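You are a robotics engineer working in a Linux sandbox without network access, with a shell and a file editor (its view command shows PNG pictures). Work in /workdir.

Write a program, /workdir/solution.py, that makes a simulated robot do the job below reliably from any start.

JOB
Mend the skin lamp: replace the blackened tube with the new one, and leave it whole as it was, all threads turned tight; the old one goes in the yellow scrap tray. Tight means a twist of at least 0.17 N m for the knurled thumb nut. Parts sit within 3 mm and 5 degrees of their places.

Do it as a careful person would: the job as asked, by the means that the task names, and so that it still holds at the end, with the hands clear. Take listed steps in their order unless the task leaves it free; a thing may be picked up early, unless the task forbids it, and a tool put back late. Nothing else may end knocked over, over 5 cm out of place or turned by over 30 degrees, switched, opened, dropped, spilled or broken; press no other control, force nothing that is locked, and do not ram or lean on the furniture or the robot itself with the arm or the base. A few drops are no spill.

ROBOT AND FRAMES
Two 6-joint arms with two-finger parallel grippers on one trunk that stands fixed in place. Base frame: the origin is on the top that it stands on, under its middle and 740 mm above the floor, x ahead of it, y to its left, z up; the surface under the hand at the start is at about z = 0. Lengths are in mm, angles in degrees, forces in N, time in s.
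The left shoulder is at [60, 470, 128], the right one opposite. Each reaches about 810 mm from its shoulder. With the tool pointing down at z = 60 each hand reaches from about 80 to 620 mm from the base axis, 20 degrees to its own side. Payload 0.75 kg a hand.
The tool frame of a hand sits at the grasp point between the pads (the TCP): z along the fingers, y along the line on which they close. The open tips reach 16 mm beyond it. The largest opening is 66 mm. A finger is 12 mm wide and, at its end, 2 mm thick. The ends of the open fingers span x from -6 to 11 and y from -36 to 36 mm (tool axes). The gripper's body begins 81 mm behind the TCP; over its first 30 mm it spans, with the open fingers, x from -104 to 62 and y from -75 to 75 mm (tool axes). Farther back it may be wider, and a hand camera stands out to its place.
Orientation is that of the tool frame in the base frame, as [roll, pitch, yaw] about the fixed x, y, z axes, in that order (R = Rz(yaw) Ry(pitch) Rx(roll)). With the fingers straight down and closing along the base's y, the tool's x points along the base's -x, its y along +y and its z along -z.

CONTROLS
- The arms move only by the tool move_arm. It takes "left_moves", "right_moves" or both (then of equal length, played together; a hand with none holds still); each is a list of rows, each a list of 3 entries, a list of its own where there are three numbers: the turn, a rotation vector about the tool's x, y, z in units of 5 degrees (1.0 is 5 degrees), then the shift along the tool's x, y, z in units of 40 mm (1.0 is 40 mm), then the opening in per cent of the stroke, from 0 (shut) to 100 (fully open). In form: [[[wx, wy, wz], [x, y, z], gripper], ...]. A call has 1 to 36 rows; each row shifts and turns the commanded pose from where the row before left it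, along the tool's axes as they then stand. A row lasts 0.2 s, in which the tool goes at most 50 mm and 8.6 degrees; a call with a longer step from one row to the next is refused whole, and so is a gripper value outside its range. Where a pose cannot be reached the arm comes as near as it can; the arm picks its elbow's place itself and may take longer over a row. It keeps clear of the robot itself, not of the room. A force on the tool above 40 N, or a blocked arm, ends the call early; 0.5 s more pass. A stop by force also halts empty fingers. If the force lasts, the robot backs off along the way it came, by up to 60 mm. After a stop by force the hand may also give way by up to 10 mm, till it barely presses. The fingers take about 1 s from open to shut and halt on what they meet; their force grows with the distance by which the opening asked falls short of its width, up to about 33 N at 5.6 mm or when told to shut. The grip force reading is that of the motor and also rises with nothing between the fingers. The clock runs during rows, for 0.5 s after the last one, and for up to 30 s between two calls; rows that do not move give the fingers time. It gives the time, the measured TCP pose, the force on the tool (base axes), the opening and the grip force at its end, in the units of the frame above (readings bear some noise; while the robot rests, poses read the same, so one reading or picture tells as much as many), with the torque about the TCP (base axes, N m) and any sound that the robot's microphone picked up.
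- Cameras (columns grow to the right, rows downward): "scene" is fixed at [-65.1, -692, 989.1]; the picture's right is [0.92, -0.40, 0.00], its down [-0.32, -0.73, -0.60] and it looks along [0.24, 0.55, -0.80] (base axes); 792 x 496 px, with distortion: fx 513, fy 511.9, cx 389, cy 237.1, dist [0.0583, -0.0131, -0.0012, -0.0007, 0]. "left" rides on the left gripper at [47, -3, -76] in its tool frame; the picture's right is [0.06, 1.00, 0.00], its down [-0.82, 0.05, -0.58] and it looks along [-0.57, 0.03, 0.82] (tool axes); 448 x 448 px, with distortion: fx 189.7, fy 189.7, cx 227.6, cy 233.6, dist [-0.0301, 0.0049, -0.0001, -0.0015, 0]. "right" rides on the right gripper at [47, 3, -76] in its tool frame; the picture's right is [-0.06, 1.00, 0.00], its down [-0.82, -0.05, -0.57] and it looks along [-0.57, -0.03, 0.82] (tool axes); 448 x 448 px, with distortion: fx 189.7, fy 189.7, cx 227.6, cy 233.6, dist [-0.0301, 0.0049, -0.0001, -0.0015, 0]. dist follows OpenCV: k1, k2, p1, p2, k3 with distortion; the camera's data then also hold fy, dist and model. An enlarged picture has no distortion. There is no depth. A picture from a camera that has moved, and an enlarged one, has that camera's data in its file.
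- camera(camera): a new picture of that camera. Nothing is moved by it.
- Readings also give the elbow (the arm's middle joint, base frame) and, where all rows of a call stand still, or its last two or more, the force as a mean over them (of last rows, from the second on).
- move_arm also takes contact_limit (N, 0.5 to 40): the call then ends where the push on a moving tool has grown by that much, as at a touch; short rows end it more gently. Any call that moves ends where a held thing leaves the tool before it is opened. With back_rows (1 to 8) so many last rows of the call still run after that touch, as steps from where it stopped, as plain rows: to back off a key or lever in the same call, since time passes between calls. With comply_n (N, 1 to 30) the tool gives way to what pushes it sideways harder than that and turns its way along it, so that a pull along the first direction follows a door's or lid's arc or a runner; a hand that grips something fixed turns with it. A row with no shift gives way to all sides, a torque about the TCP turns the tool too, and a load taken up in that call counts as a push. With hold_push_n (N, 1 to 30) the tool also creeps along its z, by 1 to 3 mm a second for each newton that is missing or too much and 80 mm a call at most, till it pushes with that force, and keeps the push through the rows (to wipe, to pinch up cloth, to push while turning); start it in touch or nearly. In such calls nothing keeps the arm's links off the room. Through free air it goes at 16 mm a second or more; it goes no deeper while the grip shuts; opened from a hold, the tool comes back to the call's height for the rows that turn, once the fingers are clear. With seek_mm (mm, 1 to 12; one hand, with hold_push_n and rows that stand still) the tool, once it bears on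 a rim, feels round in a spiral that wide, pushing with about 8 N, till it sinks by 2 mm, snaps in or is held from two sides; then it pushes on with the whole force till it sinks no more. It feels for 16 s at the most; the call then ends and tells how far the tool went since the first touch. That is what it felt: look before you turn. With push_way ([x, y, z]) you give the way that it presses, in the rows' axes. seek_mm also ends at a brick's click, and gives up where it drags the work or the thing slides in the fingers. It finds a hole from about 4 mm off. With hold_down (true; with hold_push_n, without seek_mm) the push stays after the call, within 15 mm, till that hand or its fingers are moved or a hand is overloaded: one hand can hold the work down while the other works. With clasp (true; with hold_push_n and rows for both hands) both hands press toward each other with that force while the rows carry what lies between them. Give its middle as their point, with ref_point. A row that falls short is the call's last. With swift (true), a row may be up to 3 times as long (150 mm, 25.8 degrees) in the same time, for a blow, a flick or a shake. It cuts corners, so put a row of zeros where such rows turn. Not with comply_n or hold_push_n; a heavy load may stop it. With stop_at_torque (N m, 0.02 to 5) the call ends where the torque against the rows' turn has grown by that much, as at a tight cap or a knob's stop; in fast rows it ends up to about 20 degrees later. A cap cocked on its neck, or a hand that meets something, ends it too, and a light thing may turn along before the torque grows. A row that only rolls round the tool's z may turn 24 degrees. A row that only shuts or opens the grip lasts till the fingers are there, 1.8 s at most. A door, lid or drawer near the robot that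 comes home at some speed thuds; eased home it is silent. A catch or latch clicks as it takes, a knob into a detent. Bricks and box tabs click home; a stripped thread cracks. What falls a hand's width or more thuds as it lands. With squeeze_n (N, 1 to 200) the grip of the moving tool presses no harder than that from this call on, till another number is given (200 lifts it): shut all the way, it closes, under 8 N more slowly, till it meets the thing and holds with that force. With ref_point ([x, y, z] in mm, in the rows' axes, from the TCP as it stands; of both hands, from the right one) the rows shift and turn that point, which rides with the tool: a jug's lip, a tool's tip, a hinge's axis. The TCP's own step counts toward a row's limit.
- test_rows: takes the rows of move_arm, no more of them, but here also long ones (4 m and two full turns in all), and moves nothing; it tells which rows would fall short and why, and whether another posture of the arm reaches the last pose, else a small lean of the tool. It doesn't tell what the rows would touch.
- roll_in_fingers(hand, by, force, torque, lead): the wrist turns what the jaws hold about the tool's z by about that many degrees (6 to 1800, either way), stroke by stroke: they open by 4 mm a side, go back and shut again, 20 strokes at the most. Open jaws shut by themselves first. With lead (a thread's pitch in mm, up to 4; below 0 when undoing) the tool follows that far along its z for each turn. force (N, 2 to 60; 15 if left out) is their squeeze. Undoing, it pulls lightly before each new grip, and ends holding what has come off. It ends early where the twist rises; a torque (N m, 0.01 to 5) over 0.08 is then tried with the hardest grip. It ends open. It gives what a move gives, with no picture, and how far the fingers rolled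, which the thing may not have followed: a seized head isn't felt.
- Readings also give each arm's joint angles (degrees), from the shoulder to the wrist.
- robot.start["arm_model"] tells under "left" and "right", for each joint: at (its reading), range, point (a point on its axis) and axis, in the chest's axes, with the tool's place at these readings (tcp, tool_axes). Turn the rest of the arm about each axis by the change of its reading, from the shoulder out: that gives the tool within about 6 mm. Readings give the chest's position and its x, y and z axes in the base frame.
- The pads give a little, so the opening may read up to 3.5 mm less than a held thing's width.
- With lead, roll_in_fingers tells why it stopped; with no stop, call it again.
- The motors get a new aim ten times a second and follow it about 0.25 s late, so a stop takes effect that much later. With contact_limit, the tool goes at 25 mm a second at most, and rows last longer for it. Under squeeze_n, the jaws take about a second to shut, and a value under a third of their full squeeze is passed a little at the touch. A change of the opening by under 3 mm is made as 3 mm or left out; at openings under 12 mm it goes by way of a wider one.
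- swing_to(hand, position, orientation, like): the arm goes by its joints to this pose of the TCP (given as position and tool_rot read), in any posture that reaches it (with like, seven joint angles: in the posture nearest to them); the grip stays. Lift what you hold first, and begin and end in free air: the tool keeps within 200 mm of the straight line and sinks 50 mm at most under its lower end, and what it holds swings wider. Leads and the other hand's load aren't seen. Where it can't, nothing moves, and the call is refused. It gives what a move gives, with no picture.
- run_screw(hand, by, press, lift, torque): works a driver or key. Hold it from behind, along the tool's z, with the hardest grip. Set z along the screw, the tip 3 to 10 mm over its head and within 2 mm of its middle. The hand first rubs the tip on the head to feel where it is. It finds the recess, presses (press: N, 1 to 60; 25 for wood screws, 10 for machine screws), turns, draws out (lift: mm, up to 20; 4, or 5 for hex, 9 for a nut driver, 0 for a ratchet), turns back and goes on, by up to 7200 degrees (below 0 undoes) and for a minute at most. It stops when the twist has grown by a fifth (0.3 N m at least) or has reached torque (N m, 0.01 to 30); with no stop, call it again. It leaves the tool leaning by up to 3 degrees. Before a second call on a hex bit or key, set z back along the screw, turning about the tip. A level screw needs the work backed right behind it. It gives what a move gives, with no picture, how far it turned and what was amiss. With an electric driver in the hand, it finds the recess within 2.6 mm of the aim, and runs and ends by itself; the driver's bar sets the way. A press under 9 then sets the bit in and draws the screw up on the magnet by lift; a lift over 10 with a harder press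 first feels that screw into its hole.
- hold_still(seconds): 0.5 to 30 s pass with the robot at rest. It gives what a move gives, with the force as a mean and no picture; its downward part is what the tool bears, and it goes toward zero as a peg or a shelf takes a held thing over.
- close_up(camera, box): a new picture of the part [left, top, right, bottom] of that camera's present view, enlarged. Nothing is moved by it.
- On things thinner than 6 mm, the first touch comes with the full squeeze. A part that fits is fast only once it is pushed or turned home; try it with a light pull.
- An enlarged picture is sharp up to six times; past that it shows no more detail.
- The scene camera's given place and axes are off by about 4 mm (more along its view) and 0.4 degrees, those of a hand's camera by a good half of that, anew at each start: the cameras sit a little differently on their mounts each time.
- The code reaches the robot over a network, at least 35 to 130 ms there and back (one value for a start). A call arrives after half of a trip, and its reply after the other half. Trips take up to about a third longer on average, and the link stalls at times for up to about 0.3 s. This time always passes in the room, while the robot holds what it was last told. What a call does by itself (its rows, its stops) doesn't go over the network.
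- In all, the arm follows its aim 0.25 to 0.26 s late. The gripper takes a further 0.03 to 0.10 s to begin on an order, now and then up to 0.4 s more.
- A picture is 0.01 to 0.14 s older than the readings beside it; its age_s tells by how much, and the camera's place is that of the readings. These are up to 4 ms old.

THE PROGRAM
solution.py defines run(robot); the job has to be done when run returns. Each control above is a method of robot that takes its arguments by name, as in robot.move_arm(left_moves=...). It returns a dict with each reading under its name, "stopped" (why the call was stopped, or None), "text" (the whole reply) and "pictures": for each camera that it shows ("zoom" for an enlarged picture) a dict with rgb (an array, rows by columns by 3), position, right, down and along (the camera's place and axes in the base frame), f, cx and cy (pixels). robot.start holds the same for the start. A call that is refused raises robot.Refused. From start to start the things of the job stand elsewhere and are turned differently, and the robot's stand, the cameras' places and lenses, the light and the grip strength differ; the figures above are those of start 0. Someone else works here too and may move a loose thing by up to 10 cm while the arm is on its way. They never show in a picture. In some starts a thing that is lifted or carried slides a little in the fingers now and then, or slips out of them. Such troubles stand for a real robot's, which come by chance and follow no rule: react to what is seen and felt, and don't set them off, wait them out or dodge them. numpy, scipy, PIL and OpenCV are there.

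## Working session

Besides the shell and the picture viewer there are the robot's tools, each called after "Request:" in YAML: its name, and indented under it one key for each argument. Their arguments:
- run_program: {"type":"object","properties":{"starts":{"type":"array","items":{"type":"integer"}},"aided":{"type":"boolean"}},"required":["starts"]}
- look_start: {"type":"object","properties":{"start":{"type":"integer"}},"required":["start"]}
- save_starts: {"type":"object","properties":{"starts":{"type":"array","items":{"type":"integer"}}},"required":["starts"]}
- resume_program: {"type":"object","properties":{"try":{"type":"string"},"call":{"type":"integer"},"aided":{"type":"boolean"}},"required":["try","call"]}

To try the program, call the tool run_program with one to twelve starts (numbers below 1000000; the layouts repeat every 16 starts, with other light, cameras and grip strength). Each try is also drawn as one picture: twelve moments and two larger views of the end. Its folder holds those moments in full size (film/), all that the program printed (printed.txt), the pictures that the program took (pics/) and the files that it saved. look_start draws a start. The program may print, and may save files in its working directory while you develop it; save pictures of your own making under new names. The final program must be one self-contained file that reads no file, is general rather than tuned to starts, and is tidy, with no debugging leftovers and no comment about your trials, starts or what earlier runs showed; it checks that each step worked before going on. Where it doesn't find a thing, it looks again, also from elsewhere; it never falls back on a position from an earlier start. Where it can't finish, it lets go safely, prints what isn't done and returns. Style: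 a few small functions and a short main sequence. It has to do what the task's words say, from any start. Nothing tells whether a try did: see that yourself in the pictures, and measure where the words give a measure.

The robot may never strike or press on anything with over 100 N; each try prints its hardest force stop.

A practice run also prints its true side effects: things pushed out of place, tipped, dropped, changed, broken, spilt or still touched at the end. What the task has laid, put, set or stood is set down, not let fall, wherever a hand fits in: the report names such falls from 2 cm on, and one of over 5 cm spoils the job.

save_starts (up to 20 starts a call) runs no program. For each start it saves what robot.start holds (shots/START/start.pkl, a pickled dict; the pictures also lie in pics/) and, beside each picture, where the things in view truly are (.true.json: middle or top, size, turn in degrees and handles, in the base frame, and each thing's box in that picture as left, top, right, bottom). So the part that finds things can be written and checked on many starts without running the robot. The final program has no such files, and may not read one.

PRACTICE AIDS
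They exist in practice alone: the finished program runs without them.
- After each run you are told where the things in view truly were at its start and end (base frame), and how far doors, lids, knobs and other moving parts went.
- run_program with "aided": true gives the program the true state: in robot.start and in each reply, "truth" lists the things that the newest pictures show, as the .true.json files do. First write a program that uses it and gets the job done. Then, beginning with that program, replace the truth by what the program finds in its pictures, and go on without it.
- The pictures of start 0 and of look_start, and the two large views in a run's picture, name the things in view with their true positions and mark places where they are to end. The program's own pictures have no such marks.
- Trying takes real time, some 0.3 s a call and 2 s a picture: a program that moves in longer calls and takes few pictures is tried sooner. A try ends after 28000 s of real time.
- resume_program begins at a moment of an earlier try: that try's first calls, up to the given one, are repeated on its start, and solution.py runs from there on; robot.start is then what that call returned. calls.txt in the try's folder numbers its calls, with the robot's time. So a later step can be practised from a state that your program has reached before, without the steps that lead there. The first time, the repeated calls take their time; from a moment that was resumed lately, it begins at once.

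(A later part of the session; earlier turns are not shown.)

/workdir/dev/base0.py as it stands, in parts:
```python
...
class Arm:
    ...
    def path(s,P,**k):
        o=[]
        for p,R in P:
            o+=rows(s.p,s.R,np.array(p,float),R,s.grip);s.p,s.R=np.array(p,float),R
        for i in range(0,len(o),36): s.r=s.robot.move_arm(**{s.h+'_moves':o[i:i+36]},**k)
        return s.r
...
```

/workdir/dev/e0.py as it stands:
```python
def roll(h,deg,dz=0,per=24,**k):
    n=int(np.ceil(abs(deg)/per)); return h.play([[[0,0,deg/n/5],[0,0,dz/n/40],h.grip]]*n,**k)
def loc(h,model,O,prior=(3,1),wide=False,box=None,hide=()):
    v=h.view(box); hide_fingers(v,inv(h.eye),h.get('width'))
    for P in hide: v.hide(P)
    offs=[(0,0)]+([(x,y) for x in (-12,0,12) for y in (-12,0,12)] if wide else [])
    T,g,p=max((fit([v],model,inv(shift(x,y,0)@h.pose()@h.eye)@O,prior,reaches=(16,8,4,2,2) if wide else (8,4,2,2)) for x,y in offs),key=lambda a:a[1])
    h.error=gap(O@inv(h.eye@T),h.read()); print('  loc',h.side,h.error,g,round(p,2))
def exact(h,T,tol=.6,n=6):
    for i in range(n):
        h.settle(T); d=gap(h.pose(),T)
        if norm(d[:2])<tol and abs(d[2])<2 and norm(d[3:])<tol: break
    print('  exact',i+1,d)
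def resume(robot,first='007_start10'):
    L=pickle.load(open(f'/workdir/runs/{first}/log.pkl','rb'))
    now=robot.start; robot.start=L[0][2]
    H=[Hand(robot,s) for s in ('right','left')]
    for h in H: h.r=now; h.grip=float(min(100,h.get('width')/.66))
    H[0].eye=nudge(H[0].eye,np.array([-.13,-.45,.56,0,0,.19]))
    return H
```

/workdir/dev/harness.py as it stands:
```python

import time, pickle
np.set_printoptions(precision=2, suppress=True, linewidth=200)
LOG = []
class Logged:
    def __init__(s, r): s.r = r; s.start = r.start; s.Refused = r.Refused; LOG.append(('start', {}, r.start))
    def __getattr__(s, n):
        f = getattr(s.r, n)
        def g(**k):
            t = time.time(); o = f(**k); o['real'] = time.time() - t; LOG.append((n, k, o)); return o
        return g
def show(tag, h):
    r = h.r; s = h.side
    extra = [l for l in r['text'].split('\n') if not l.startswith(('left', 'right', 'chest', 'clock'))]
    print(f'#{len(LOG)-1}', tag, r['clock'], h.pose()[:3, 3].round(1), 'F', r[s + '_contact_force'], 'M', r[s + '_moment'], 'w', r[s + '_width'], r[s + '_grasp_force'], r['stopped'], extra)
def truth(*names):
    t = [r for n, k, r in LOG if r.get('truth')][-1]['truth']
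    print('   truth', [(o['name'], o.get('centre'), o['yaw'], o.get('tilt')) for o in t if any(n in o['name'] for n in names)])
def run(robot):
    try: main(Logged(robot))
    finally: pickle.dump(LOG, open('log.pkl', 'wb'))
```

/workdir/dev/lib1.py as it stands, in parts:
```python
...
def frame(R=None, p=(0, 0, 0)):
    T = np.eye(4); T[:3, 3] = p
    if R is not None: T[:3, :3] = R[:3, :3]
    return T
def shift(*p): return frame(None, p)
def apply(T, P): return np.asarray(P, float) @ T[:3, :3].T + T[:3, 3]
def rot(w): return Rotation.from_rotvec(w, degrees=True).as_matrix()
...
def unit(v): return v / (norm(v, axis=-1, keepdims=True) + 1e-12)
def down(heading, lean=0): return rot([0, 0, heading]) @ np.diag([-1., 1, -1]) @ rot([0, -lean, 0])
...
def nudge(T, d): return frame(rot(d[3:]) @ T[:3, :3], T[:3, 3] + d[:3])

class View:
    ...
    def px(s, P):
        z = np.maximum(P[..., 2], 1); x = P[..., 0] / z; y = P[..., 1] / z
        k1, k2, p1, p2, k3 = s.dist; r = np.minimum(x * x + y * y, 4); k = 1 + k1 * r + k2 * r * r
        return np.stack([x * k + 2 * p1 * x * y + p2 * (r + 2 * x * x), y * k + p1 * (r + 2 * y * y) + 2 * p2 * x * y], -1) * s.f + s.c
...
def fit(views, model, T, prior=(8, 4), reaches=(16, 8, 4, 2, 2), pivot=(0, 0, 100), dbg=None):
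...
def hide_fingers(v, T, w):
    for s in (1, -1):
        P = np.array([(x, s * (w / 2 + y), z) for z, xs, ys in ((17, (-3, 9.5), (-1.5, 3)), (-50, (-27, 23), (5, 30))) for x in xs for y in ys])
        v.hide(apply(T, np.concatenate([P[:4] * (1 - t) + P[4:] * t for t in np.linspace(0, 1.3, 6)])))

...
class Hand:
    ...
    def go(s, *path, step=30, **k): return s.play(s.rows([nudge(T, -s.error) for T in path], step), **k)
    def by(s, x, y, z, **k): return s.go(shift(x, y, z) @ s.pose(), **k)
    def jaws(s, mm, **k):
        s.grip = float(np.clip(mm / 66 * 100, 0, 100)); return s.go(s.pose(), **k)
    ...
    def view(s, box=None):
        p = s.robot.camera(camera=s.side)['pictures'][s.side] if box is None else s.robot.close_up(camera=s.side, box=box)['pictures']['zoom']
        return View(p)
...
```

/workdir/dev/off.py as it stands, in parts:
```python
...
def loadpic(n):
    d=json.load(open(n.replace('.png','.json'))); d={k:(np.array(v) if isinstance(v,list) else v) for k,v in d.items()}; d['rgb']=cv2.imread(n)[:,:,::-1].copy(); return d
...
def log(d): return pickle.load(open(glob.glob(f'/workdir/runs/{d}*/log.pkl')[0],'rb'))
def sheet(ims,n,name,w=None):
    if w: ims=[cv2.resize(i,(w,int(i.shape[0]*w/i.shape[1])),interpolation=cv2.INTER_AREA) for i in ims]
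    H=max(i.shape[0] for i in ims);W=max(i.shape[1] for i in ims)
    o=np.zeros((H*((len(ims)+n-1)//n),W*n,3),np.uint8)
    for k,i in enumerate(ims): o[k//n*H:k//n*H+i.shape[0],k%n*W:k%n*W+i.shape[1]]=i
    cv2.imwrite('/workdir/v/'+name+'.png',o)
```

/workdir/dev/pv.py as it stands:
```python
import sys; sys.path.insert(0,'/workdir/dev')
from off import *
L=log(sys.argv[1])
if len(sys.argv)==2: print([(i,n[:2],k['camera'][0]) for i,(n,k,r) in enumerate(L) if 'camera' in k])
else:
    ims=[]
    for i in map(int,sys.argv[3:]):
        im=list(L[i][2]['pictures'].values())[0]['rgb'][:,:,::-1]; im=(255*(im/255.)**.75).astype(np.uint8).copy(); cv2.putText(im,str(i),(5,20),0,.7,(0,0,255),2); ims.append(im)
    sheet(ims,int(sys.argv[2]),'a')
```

View /workdir/runs/009_start10/film.png

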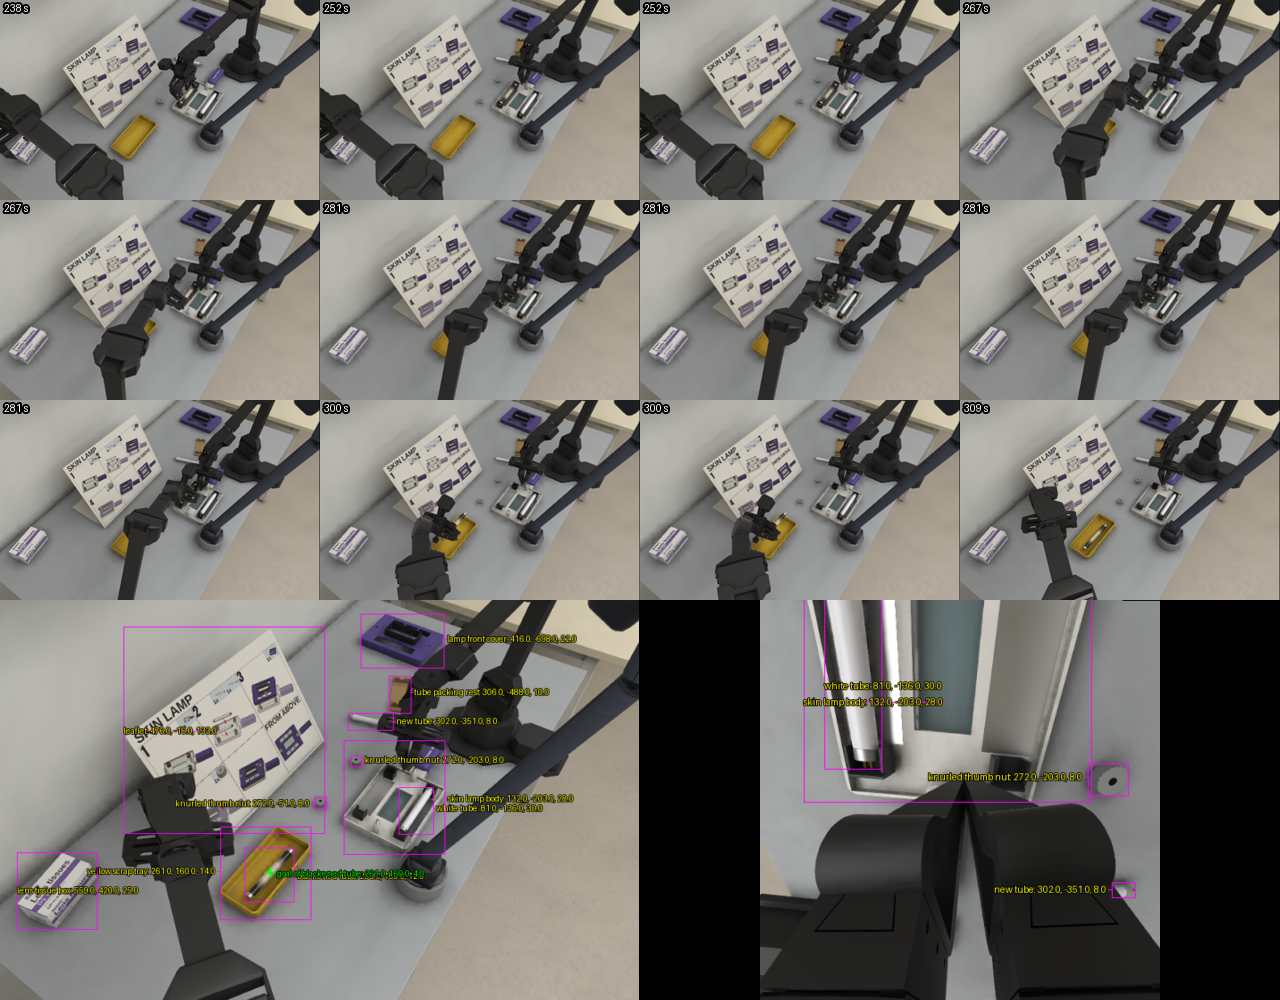

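View /workdir/runs/002_start2/poster.png

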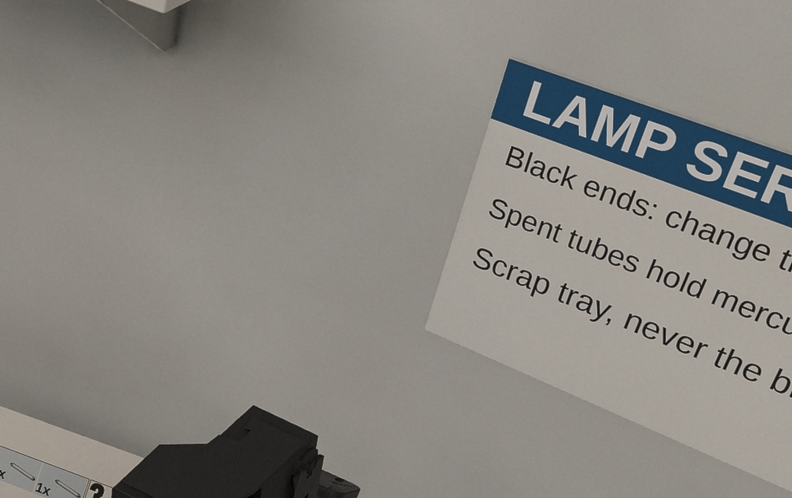

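View /workdir/runs/002_start2/tube.png

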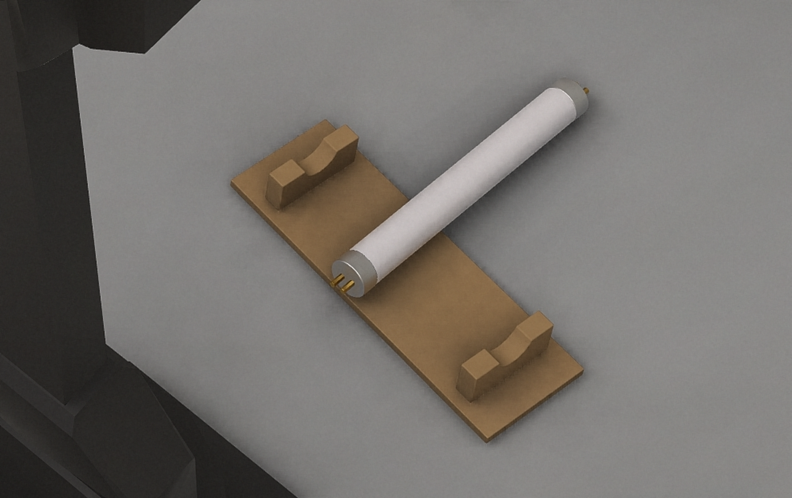

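```bash
cd /workdir; sed -n '/^def main/,$p' runs/007_start10/solution.py; cut -c1-220 runs/007_start10/printed.txt | head -90; python3 -c "
import pickle
s=pickle.load(open('shots/10/start.pkl','rb')); print(s['arm_model']['right']); print(s.keys())"
```

```text
def main(robot):
    h=Hand(robot,'right')
    h.go(frame(down(90),(260,-400,170))); h.jaws(40); h.calibrate(); h.grip=100
    h.go(frame(down(90),(134,-190,170))); h.locate(cover,LAMP)
    for y,py in ((-43,-50),(-217,-200)):
        h.grip=100
        T=frame(down(-80),(134,y,85)); align(h,T)
        h.jaws(34)
        h.by(0,0,-20,step=6); h.locate(cover,LAMP,(3,1.5)); print('down',gap(h.pose(),T))
        for i in range(7):
            h.jaws(0,squeeze_n=15)
            roll(h,-325,-.9)
            h.jaws(32)
            roll(h,325)
        h.jaws(0); roll(h,-170); show('held',h)
        h.view([170,130,290,250])
        for i in range(3):
            h.by(0,0,10,step=5); show('lift',h); h.locate(cover,LAMP,(3,1.5)); h.view([170,130,290,250]); truth('nut','cover')
        h.go(frame(down(90),(270,py,100)));h.go(frame(down(90),(270,py,35)));h.locate(cover,LAMP,(3,1.5))
        h.by(0,0,-25,step=2,contact_limit=6); show('touch',h); h.view(); truth('nut')
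        h.jaws(40); h.by(0,0,40); h.view(); h.view([170,130,290,250]); truth('nut');h.by(0,0,50)
    h.grip=100
    h.go(frame(down(90),(134,-217,100))); h.view(); h.view([170,130,290,250])
    T=frame(down(90),(134,-130,90)); align(h,T)
    h.by(0,0,-25,step=6); h.view(); h.jaws(0,squeeze_n=200); show('hood',h); h.view()
    for i in range(3):
        h.by(0,0,15,step=5); show('lift',h); h.view(); truth('cover','body')
    robot.camera(camera='scene')
    h.go(frame(down(90),(250,-300,115)),frame(down(45),(400,-500,115)),frame(down(0),(420,-680,115)),step=20); show('carry',h)
    h.by(0,0,-50); h.by(0,0,-40,step=2,contact_limit=6); show('touch',h); h.view(); truth('cover')
    h.jaws(66); h.by(0,0,50); h.view(); truth('cover'); h.by(0,0,80); h.view()
    h.go(frame(down(45),(330,-400,170)))
    robot.close_up(camera='scene',box=[410,175,570,320])
    h.go(frame(down(90),(134,-190,170))); h.view(); h.view([130,100,330,300])
    for p,a in (((134,-130,130),90),((184,-130,110),90),((184,-130,75),90),((184,-180,100),90),((184,-130,110),0),((184,-70,100),0)):
        h.go(frame(down(a),p)); h.view(); h.view([130,100,330,300])
    h.go(frame(down(90),(184,-130,110))); show('end',h)
calib [-0.13 -0.45  0.56 -0.01 -0.01  0.19] 91 0.8921568627450981
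  locate [ 1.4   7.14  1.86  1.57 -3.91  2.83] 348 0.66
  locate [-2.11 10.89  0.92  1.39 -3.34  3.02] 302 0.65
  locate [-2.39 10.66  1.7   1.53 -3.38  3.26] 292 0.63
settle [-2.59  5.06  5.5   0.66 -0.26  0.36]
  locate [-1.99 10.54  1.57  1.48 -3.25  3.23] 290 0.65
settle [ 0.21  0.04 -0.33  0.08  0.08  0.  ]
  locate [-2.51 10.44  1.64  1.46 -3.45  3.27] 297 0.67
settle [ 0.89 -0.06  0.04 -0.01 -0.23 -0.06]
  locate [-2.54 10.72  1.3   1.42 -3.27  3.42] 172 0.72
down [  0.76  -0.18 -20.2   -0.11   0.14   0.19]
#46 held 87.7 [135.1 -46.3  67.3] F [1.1, 2.2, 1.4] M [-0.06, 0.04, -0.04] w 23.1 12.6 None []
#48 lift 88.7 [134.8 -47.4  69.2] F [-0.6, 2.5, -8.5] M [0.31, -0.03, -0.05] w 23.1 13.1 None []
  locate [-3.27 13.13  1.23  1.54 -3.49  3.65] 161 0.73
   truth [('lamp front cover', [135.0, -134.0, 43.0], -90.0, 0), ('knurled thumb nut', [135.0, -47.0, 61.0], -162.0, 1), ('knurled thumb nut', [134.0, -221.0, 53.0], -90.0, 0)]
#51 lift 89.8 [133.4 -46.4  78.8] F [0.4, 0.0, -7.7] M [0.22, -0.02, 0.01] w 23.1 12.4 None []
  locate [-2.89 13.09  1.14  1.52 -3.47  3.6 ] 168 0.72
   truth [('lamp front cover', [135.0, -134.0, 43.0], -90.0, 0), ('knurled thumb nut', [135.0, -49.0, 71.0], -162.0, 2), ('knurled thumb nut', [134.0, -221.0, 53.0], -90.0, 0)]
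#54 lift 90.9 [134.  -45.1  88.6] F [-0.5, -0.4, -7.1] M [0.25, 0.01, 0.01] w 23.1 12.9 None []
  locate [-3.03 13.09  1.08  1.43 -3.53  3.47] 191 0.79
   truth [('lamp front cover', [135.0, -134.0, 43.0], -90.0, 0), ('knurled thumb nut', [135.0, -48.0, 81.0], -162.0, 2), ('knurled thumb nut', [134.0, -221.0, 53.0], -90.0, 0)]
  locate [-3.51 12.32  0.15  1.23 -3.73  3.15] 31 0.97
#60 touch 97.2 [270.8 -48.1  16. ] F [4.9, 8.4, 2.5] M [0.07, -0.04, 0.02] w 23.4 12.4 stopped in row 13 (right hand): the force on the tool changed by as much as was asked; the commanded pose now lies on the row's line,
   truth [('knurled thumb nut', [273.0, -51.0, 8.0], -162.0, 1), ('knurled thumb nut', [134.0, -221.0, 53.0], -90.0, 0)]
   truth [('knurled thumb nut', [272.0, -51.0, 8.0], -161.0, 0), ('knurled thumb nut', [134.0, -221.0, 53.0], -90.0, 0)]
  locate [ 1.07 12.55  0.79  0.99 -3.5   3.65] 223 0.76
  locate [ 0.84 13.14  1.08  1.22 -3.2   3.98] 187 0.74
settle [-2.06  0.34  4.08  0.81 -0.41  0.69]
  locate [ 0.63 13.06  0.72  1.11 -3.26  4.06] 182 0.74
settle [ 1.13 -0.54 -0.58 -0.15 -0.01  0.03]
  locate [ 0.88 13.04  0.62  1.17 -3.28  4.04] 173 0.7
settle [-0.42  0.04  0.12  0.09  0.1  -0.07]
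  locate [ 0.2  13.24  0.56  1.21 -3.07  4.32] 150 0.71
down [ -0.3    0.64 -19.84   0.31   0.45  -0.08]
#107 held 181.8 [ 132.6 -220.2   69.7] F [0.1, -0.8, -0.2] M [0.03, 0.02, -0.06] w 23.4 12.6 None []
#109 lift 182.8 [ 131.9 -221.4   76.1] F [-0.8, 0.1, -7.7] M [0.25, -0.02, -0.1] w 23.4 13.0 None []
  locate [ 2.05 15.27  0.4   1.25 -3.6   3.98] 139 0.76
   truth [('lamp front cover', [133.0, -138.0, 43.0], -90.0, 0), ('knurled thumb nut', [272.0, -51.0, 8.0], -161.0, 0), ('knurled thumb nut', [133.0, -227.0, 66.0], -163.0, 2)]
#112 lift 183.9 [ 133.6 -219.2   85.8] F [0.0, -0.7, -6.4] M [0.26, 0.02, -0.07] w 23.1 12.9 None []
  locate [ 2.52 15.32  0.33  1.26 -3.62  3.93] 144 0.79
   truth [('lamp front cover', [133.0, -138.0, 43.0], -90.0, 0), ('knurled thumb nut', [272.0, -51.0, 8.0], -161.0, 0), ('knurled thumb nut', [133.0, -227.0, 76.0], -163.0, 2)]
#115 lift 185.0 [ 134.1 -218.8   95.1] F [-0.6, 0.4, -8.5] M [0.27, -0.01, -0.05] w 23.1 12.5 None []
  locate [ 2.82 15.16  0.67  1.21 -3.67  3.84] 138 0.75
   truth [('lamp front cover', [133.0, -138.0, 43.0], -90.0, 0), ('knurled thumb nut', [272.0, -51.0, 8.0], -161.0, 0), ('knurled thumb nut', [134.0, -226.0, 85.0], -163.0, 2)]
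  locate [ 1.89 13.49  1.54  0.69 -3.39  3.99] 20 0.69
#121 touch 191.4 [ 274.2 -196.5   19.5] F [0.9, 1.1, 1.2] M [0.24, -0.09, -0.06] w 23.1 12.5 stopped in row 13 (right hand): the force on the tool changed by as much as was asked; the commanded pose now lies on the row's
   truth [('knurled thumb nut', [272.0, -51.0, 8.0], -161.0, 0), ('knurled thumb nut', [272.0, -203.0, 8.0], -162.0, 1)]
   truth [('knurled thumb nut', [272.0, -51.0, 8.0], -161.0, 0), ('knurled thumb nut', [272.0, -203.0, 8.0], -162.0, 0)]
  locate [ 0.66 16.7   1.41  1.44 -3.64  3.57] 304 0.73
  locate [ 0.02 16.79  1.22  1.55 -3.56  3.65] 309 0.77
settle [-2.08  5.39  5.52  0.53 -0.42  0.44]
  locate [ 0.28 16.83  1.05  1.46 -3.54  3.74] 296 0.75
settle [-0.72 -0.17 -0.85 -0.13  0.11  0.09]
  locate [ 0.06 16.56  1.04  1.45 -3.55  3.7 ] 285 0.72
settle [ 0.26 -0.04 -0.06  0.26 -0.21 -0.03]
#141 hood 206.7 [ 135.  -131.3   65.4] F [-0.8, -3.0, 3.1] M [0.27, -0.08, -0.04] w 47.2 32.7 None []
#143 lift 207.9 [ 133.3 -135.1   69. ] F [0.6, 2.8, -9.0] M [0.22, -0.01, -0.03] w 47.2 33.0 None []
   truth [('lamp front cover', [133.0, -143.0, 47.0], -90.0, 1), ('skin lamp body', [133.0, -210.0, 28.0], -90.0, 0)]
#145 lift 209.1 [ 133.1 -135.9   83.2] F [-0.3, 0.5, -8.8] M [0.23, -0.03, -0.06] w 47.2 32.1 None []
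   truth [('lamp front cover', [133.0, -144.0, 61.0], -90.0, 2), ('skin lamp body', [133.0, -210.0, 28.0], -90.0, 0)]
#147 lift 210.3 [ 133.2 -136.    99. ] F [-1.3, 0.1, -9.2] M [0.24, 0.06, -0.06] w 47.2 32.7 None []
   truth [('lamp front cover', [133.0, -145.0, 77.0], -90.0, 2), ('skin lamp body', [133.0, -211.0, 28.0], -90.0, 0)]
#150 carry 217.8 [ 415.5 -672.9   99.4] F [-10.2, 7.2, -2.7] M [-0.17, -0.21, 0.02] w 47.2 33.0 None []
#152 touch 220.9 [ 419.3 -675.8   46.6] F [-2.5, 2.1, -0.8] M [0.01, -0.54, -0.02] w 47.2 32.2 stopped in row 8 (right hand): the force on the tool changed by as much as was asked; the commanded pose now lies on the row'
   truth [('lamp front cover', [416.0, -698.0, 25.0], 180.0, 3)]
   truth [('lamp front cover', [416.0, -698.0, 22.0], 180.0, 0)]
#182 end 241.2 [ 184.  -125.7  106.2] F [3.8, 11.1, 0.5] M [-0.24, 0.05, 0.03] w 66.1 0.1 None []
{'at': [23.43, -13.11, 0.0, 98.93, 0.16, 95.09, 23.39], 'range': [[-175.0, 175.0], [-104.0, 70.0], [0.0, 0.0], [2.0, 178.0], [-175.0, 175.0], [-105.0, 126.0], [-175.0, 175.0]], 'point': [[60.0, -470.0, -48.0], [60.0, -470.0, 0.0], [60.0, -470.0, 0.0], [50.8, -474.0, 305.7], [233.8, -394.7, 320.3], [325.3, -355.0, 327.6], [323.7, -355.4, 222.9]], 'axis': [[0.0, 0.0, 1.0], [-0.3976, 0.9175, 0.0], [0.0, 0.0, 0.0], [-0.3976, 0.9175, 0.0], [0.9151, 0.3966, 0.0729], [-0.3978, 0.9175, 0.0027], [-0.0156, -0.0038, -0.9999]], 'slides': [False, False, False, False, False, False, False], 'tcp': [322.3, -355.8, 127.9], 'tool_axes': [[-0.9999, 0.0, 0.0148], [-0.0001, 1.0, -0.0038], [-0.0148, -0.0038, -0.9999]]}
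dict_keys(['stopped', 'text', 'clock', 'left_position', 'left_tool_rot', 'left_contact_force', 'left_moment', 'left_width', 'left_grasp_force', 'left_joint angles', 'left_elbow', 'right_position', 'right_tool_rot', 'right_contact_force', 'right_moment', 'right_width', 'right_grasp_force', 'right_joint angles', 'right_elbow', 'chest position', 'chest axes', 'pictures', 'arm_model'])
```

```bash
cd /workdir; python3 - <<'E'
import sys; sys.path.insert(0,'dev')
from off import *
import glob
ims=[]
for i in (10,8,7):
    p=loadpic(f'shots/{i}/pics/000_scene.png')
    d=json.load(open(f'shots/{i}/pics/000_scene.true.json'))
    b=[t for t in d['things'] if t['name']=='leaflet'][0]['box']
    im=p['rgb'][max(b[1],0):b[3],max(b[0],0):b[2],::-1]
    ims.append(cv2.resize(im,None,fx=2.4,fy=2.4,interpolation=cv2.INTER_CUBIC))
sheet(ims,3,'a')
E
ls runs/002_start4 runs/004_start8 runs/004_start10 pics
```

```text
pics:

runs/002_start4:
calls.txt
film
film.png
lamp.png
leaf.png
leaf2.png
leaf3.png
nut.png
pics
printed.txt
rz.png
rz2.png
solution.py

runs/004_start10:
calls.txt
film
film.png
log.pkl
pics
printed.txt
solution.py

runs/004_start8:
calls.txt
film
film.png
log.pkl
pics
printed.txt
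solution.py
```

View /workdir/v/a.png

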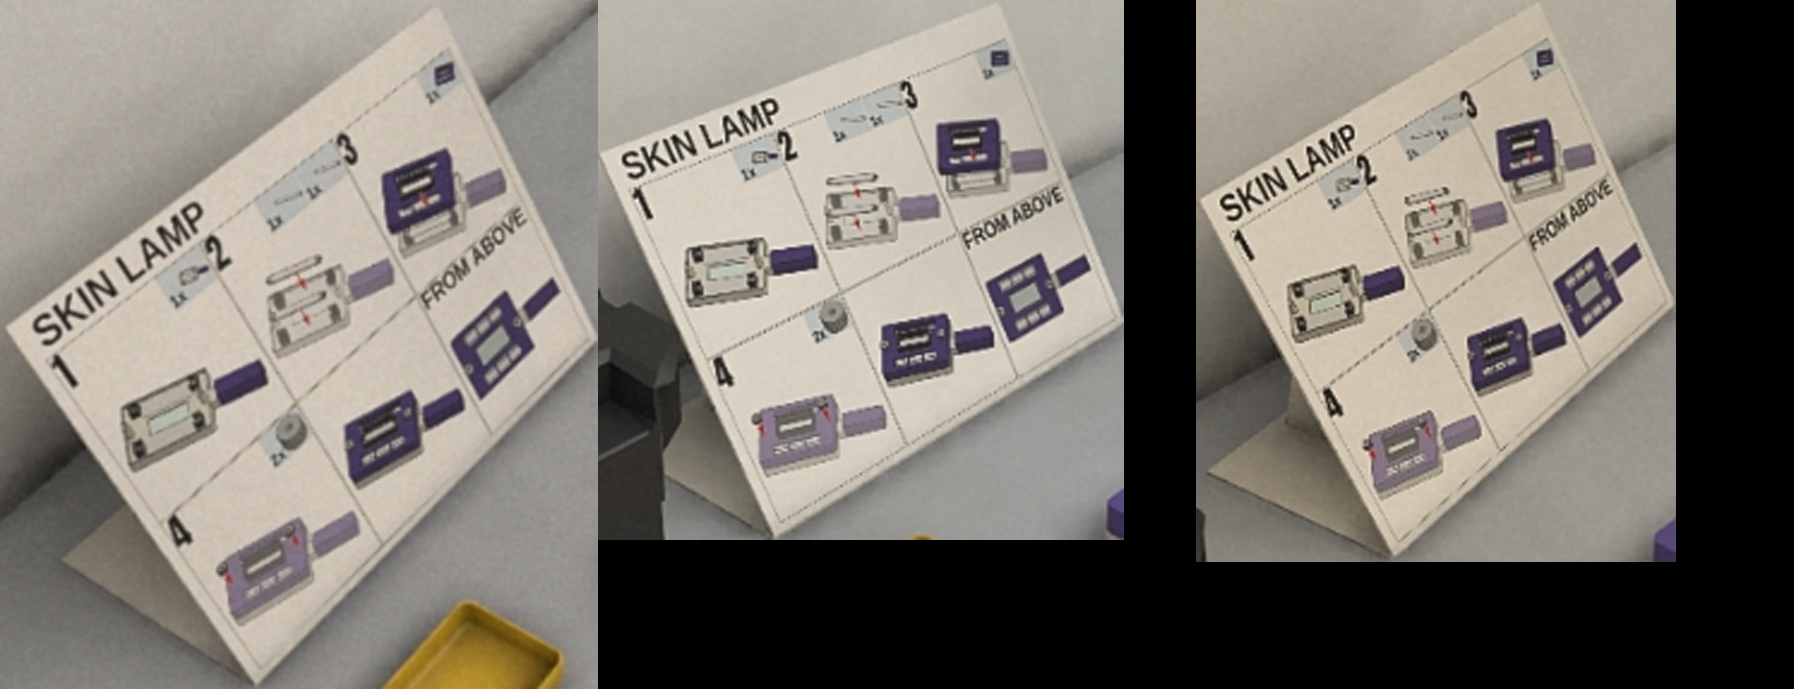

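```bash
cd /workdir; cat > dev/e.py <<'E'
def main(robot):
    LAMP=frame(rot([0,0,91]),[131,-135.5,0])
    h,l=resume(robot); h.error=np.array([1.8,8,.3,1,-3.6,3.1])
    h.grip=100
    h.by(0,0,70); h.go(frame(down(15),(150,-280,150))); h.view(); h.go(frame(down(60),(150,-250,150))); loc(h,body,LAMP,(8,4),True)
    O=frame(rot([0,0,15]),(302,-351,8))
    for u,z in ((-120,100),(-80,50),(-40,80),(0,70),(0,40)):
        exact(h,frame(down(15),apply(O,[u,0,z])),1.5,2); show('look',h); h.view(); h.view([150,100,310,260])
    h.jaws(36); h.by(0,0,-18,step=6); h.by(0,0,-30,step=2,contact_limit=6); show('touch',h); h.view()
    h.jaws(0,squeeze_n=200); show('grip',h); h.view(); truth('new')
    h.by(0,0,50); h.view(); truth('new'); h.view([150,50,310,210])
    G=frame(down(91),apply(LAMP,[0,-50,30]))@shift(-3,0,-8)
    h.go(frame(down(50),(240,-250,110)),shift(0,0,60)@G); loc(h,body,LAMP,(5,2),True); truth('new','body')
    exact(h,shift(0,0,25)@G); loc(h,body,LAMP); truth('new','body'); h.view([100,30,350,280]); show('end',h)
E
cat dev/lib1.py dev/harness.py dev/e0.py dev/e.py > solution.py
```

```text
(no output)
```

Request:
resume_program:
  try: "009_start10"
  call: 241
  aided: true

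```text
start 10: the program ran to its end; ended at 343 s after 36 calls; force stops 0; side effects: w lamp tube new is still touched; picture: runs/010_start10/film.png
truly, at the start (base frame, mm): lamp front cover middle [134.0, -130.0, 43.0], turned -90.0 degrees; white tube middle [84.0, -130.0, 30.0], turned -90.0 degrees; new tube middle [302.0, -351.0, 8.0], turned -165.0 degrees; knurled thumb nut middle [134.0, -43.0, 53.0], turned -90.0 degrees; knurled thumb nut middle [134.0, -217.0, 53.0], turned -90.0 degrees; blackened tube middle [184.0, -130.0, 30.0], turned -90.0 degrees; yellow scrap tray top [254.0, 160.0, 4.0], turned -90.0 degrees; lens tissue box middle [559.0, 420.0, 25.0], turned -79.0 degrees; tube packing rest middle [306.0, -488.0, 10.0], turned -66.0 degrees; skin lamp body middle [134.0, -198.0, 28.0], turned -90.0 degrees; leaflet middle [476.0, -16.0, 133.0], turned -91.0 degrees; yellow scrap tray middle [254.0, 160.0, 14.0], turned -90.0 degrees; drying beads tub middle [559.0, 800.0, 45.0], turned -102.0 degrees
truly, at the end (base frame, mm): lamp front cover middle [416.0, -698.0, 22.0], turned 180.0 degrees; white tube middle [81.0, -136.0, 30.0], turned -89.0 degrees; new tube middle [178.0, -127.0, 53.0], turned -89.0 degrees; knurled thumb nut middle [272.0, -51.0, 8.0], turned -161.0 degrees; knurled thumb nut middle [272.0, -203.0, 8.0], turned -162.0 degrees; blackened tube middle [253.0, 159.0, 12.0], turned -92.0 degrees; yellow scrap tray top [261.0, 160.0, 4.0], turned -90.0 degrees; skin lamp body middle [132.0, -203.0, 28.0], turned -89.0 degrees; yellow scrap tray middle [261.0, 160.0, 14.0], turned -90.0 degrees; leaflet middle [476.0, -16.0, 133.0], turned -91.0 degrees; lens tissue box middle [559.0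, 420.0, 25.0], turned -79.0 degrees; tube packing rest middle [306.0, -488.0, 10.0], turned -66.0 degrees
  loc right [ 4.24  4.97  0.82  0.87 -3.69  2.82] 392 0.77
  exact 2 [ 0.26  0.63 -1.08 -0.14 -0.03  0.32]
#7 look 320.0 [ 186.3 -381.4  106.9] F [0.1, 1.9, 4.8] M [-0.22, 0.15, 0.05] w 66.1 0.0 None []
  exact 1 [ 0.42 -0.22  0.02 -0.06 -0.22 -0.18]
#10 look 322.2 [ 225.1 -371.9   58. ] F [1.7, 1.5, 4.7] M [-0.21, 0.18, 0.05] w 66.1 0.0 None []
  exact 1 [-0.32  0.03  0.32  0.06  0.02  0.12]
#13 look 324.5 [ 263.  -361.3   88.3] F [1.4, 1.0, 5.3] M [-0.17, 0.2, 0.03] w 66.1 0.0 None []
  exact 1 [-0.86 -0.73 -0.68  0.07  0.03  0.02]
#16 look 326.7 [ 301.1 -351.7   77.3] F [1.8, 2.0, 4.4] M [-0.21, 0.17, 0.04] w 66.1 0.1 None []
  exact 1 [ 0.14  0.67 -0.78 -0.17  0.17 -0.08]
#19 look 328.8 [ 302.1 -350.3   47.2] F [1.9, 1.5, 4.5] M [-0.18, 0.17, 0.03] w 66.1 0.1 None []
#24 touch 333.5 [ 302.1 -350.7   18.1] F [0.5, -0.2, 1.9] M [0.2, -0.26, 0.07] w 36.0 0.0 stopped in row 9 (right hand): the force on the tool changed by as much as was asked; the commanded pose now lies on the row's line, as far along as the tool got ["stopped in row 9 (right hand): the force on the tool changed by as much as was asked; the commanded pose now lies on the row's line, as far along as the tool got"]
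#26 grip 334.7 [ 300.5 -350.7   17.9] F [0.6, 1.8, 0.3] M [0.22, -0.3, -0.05] w 14.3 33.0 None []
   truth [('new tube', [302.0, -353.0, 8.0], -164.0, 95)]
   truth [('new tube', [298.0, -356.0, 52.0], -164.0, 96)]
  loc right [ 1.97  7.85  0.58  0.85 -2.99  3.24] 298 0.75
   truth [('new tube', [181.0, -129.0, 91.0], -89.0, 95), ('skin lamp body', [132.0, -203.0, 28.0], -89.0, 0)]
  exact 2 [-0.17 -0.02 -0.92  0.19  0.22 -0.17]
  loc right [ 0.12  7.97  0.52  0.99 -2.93  3.8 ] 219 0.74
   truth [('new tube', [178.0, -127.0, 53.0], -89.0, 94), ('skin lamp body', [132.0, -203.0, 28.0], -89.0, 0)]
#36 end 343.0 [ 178.9 -131.5   62. ] F [0.2, 1.3, 4.1] M [-0.19, -0.01, 0.03] w 14.3 33.1 None []
```

```bash
cd /workdir; python3 dev/pv.py 010; python3 dev/pv.py 010 4 8 9 11 12 14 17 20 27 29 30 35 36
```

```text
[(3, 'ca', 'r'), (5, 'ca', 'r'), (8, 'ca', 'r'), (9, 'cl', 'r'), (11, 'ca', 'r'), (12, 'cl', 'r'), (14, 'ca', 'r'), (15, 'cl', 'r'), (17, 'ca', 'r'), (18, 'cl', 'r'), (20, 'ca', 'r'), (21, 'cl', 'r'), (25, 'ca', 'r'), (27, 'ca', 'r'), (29, 'ca', 'r'), (30, 'cl', 'r'), (32, 'ca', 'r'), (35, 'ca', 'r'), (36, 'cl', 'r')]
```

View /workdir/v/a.png

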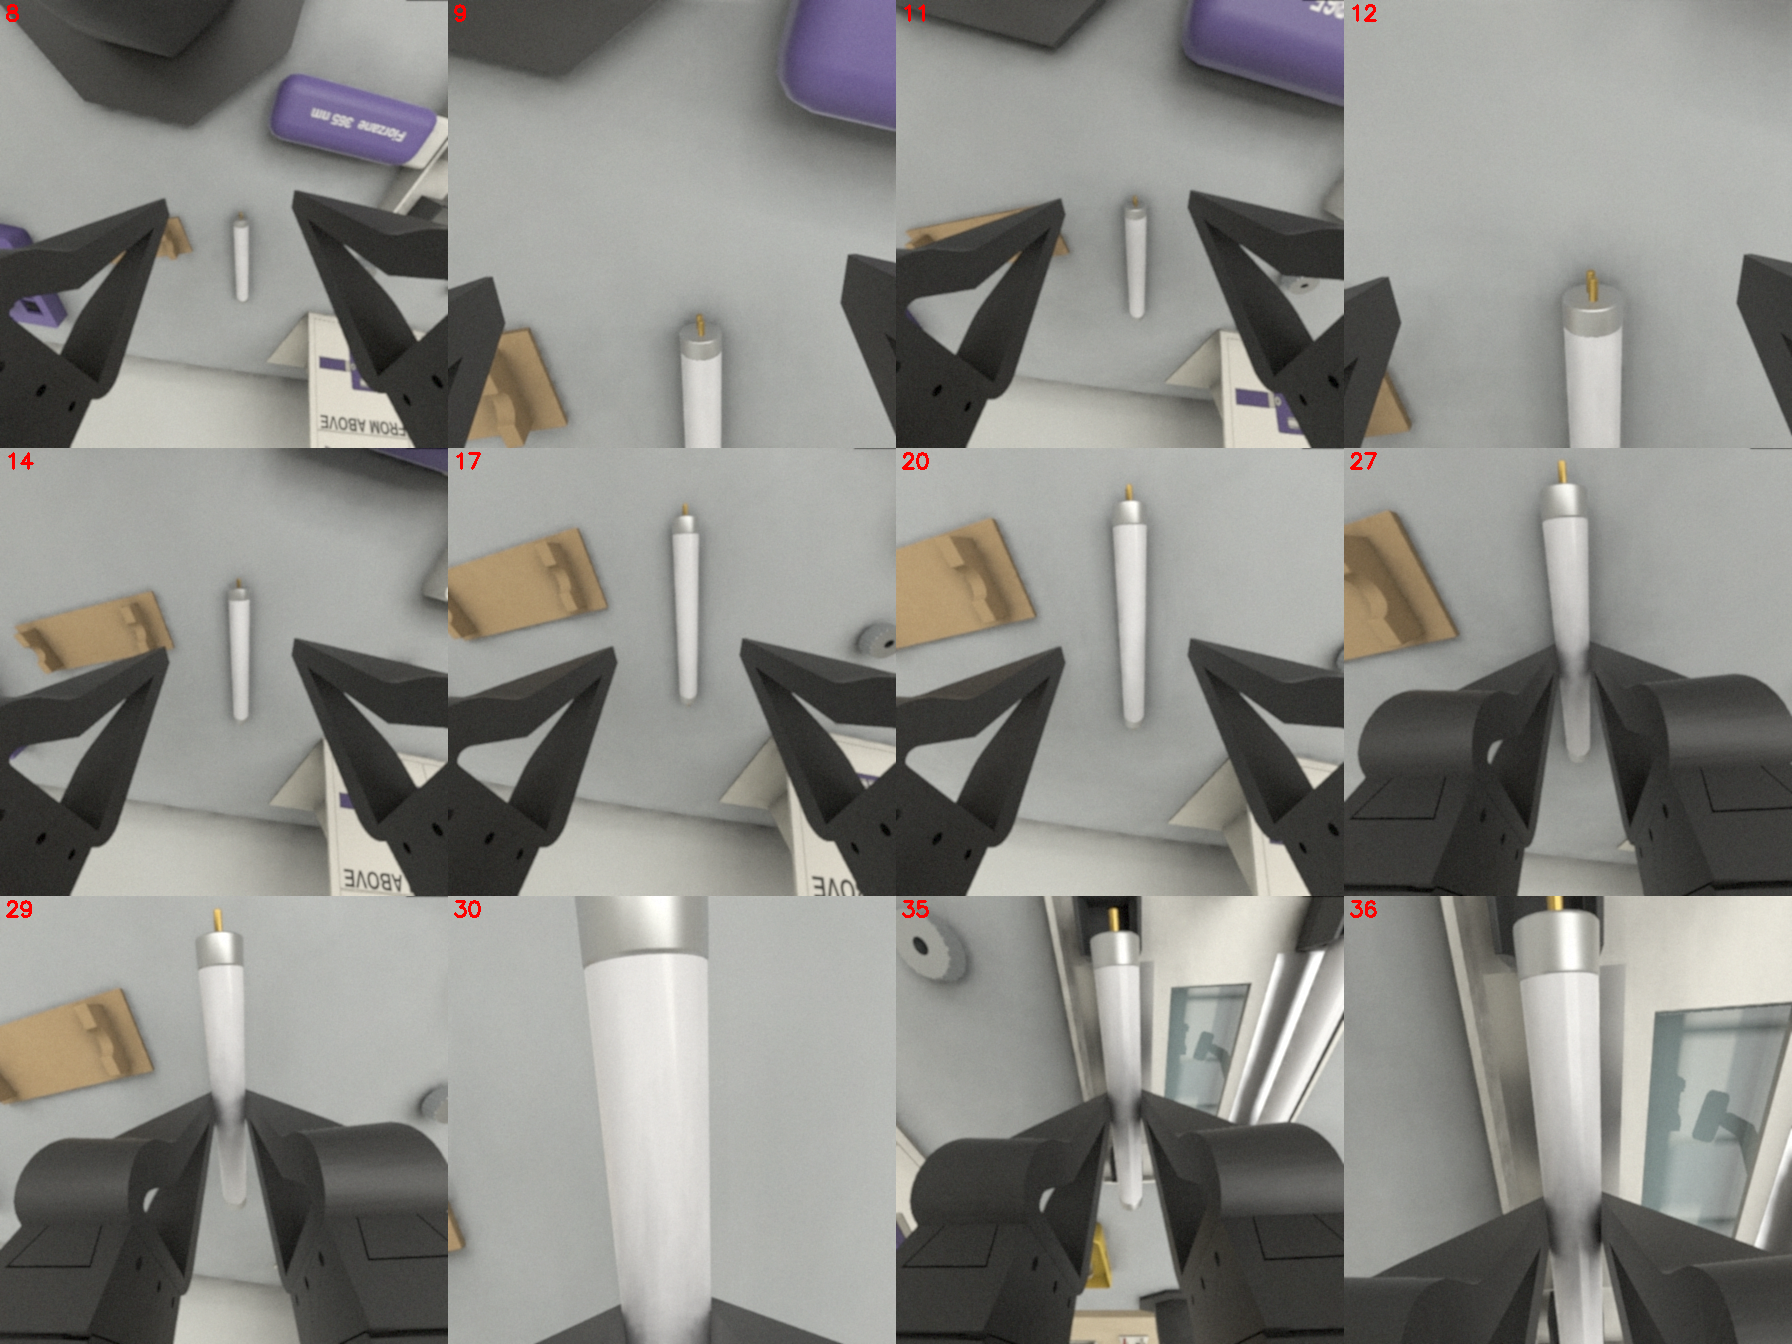

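```bash
cd /workdir; cat >> dev/lib1.py <<'E'
X = np.array([1., 0., 0.])
def tube(eye):
    toward = unit(eye * [0, 1, 1]); side = np.cross(X, toward); rim = np.arccos(8 / max(norm(eye[1:]), 9))
    around = lambda a: np.outer(np.cos(a), toward) + np.outer(np.sin(a), side)
    u = np.tile(np.linspace(-57, 57, 40), 2); N = around(np.repeat([rim, -rim], 40))
    e = np.repeat([1, -1], 12); M = around(np.tile(np.linspace(-.7, .7, 12), 2) * rim)
    return [(np.outer(u, X) + 8 * N, np.outer(u * 0 + 1, X), N, 'light', 4), (np.outer(e * 59, X) + 8 * M, np.cross(X, M), np.outer(e, X), 'light', 4)]
E
cat > dev/t1.py <<'E'
import sys; sys.path.insert(0,'/workdir/dev')
from off import *
from lib1 import *
def draw(v,T,model,d,s=2):
    im=cv2.resize((255*(v.rgb[:,:,::-1]/255.)**.75).astype(np.uint8),None,fx=s,fy=s,interpolation=cv2.INTER_CUBIC)
    for e in model(inv(T)[:3,3]):
        for u in v.px(apply(T,e[0])): cv2.circle(im,tuple(np.clip((u+.5)*s,-999,9999).astype(int)),1,(0,0,255),-1)
    for m in d['M']:
        if m[0] is v:
            for u in m[2]: cv2.circle(im,tuple(((u+.5)*s).astype(int)),1,(0,255,0),-1)
    return im
if __name__=='__main__':
    L=log('010'); ims=[]
    err=np.array([1.8,8,.3,1,-3.6,3.1])
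    for i in (14,17,20,27,29,35):
        r=L[i][2]; v=View(r['pictures']['right'])
        R=frame(Rot.from_euler('xyz',r['right_tool_rot'],degrees=True).as_matrix(),r['right_position']); eye=nudge(inv(R)@v.pose,np.array([-.13,-.45,.56,0,0,.19]))
        hide_fingers(v,inv(eye),r['right_width'])
        t=[o for o in r['truth'] if o['name']=='new tube'][0]; O=frame(rot([0,0,t['yaw']]),t['centre'])
        T0=inv(nudge(R,err)@eye)@O; d={}
        T,g,p=fit([v],tube,T0,(8,8),dbg=d)
        print(i,g,p,'tool',(eye@T)[:3,3],(eye@T)[:3,0],'truth',(eye@T0)[:3,3],(eye@T0)[:3,0], 'res',[d['mm'][d['tag']==k].mean().round(2) for k in (0,1)])
        ims.append(draw(v,T,tube,d)[:700,300:620])
    sheet(ims,6,'a')
E
python3 dev/t1.py
```

```text
Traceback (most recent call last):
  File "/workdir/dev/t1.py", line 17, in <module>
    R=frame(Rot.from_euler('xyz',r['right_tool_rot'],degrees=True).as_matrix(),r['right_position']); eye=nudge(inv(R)@v.pose,np.array([-.13,-.45,.56,0,0,.19]))
                                 ~^^^^^^^^^^^^^^^^^^
KeyError: 'right_tool_rot'
```

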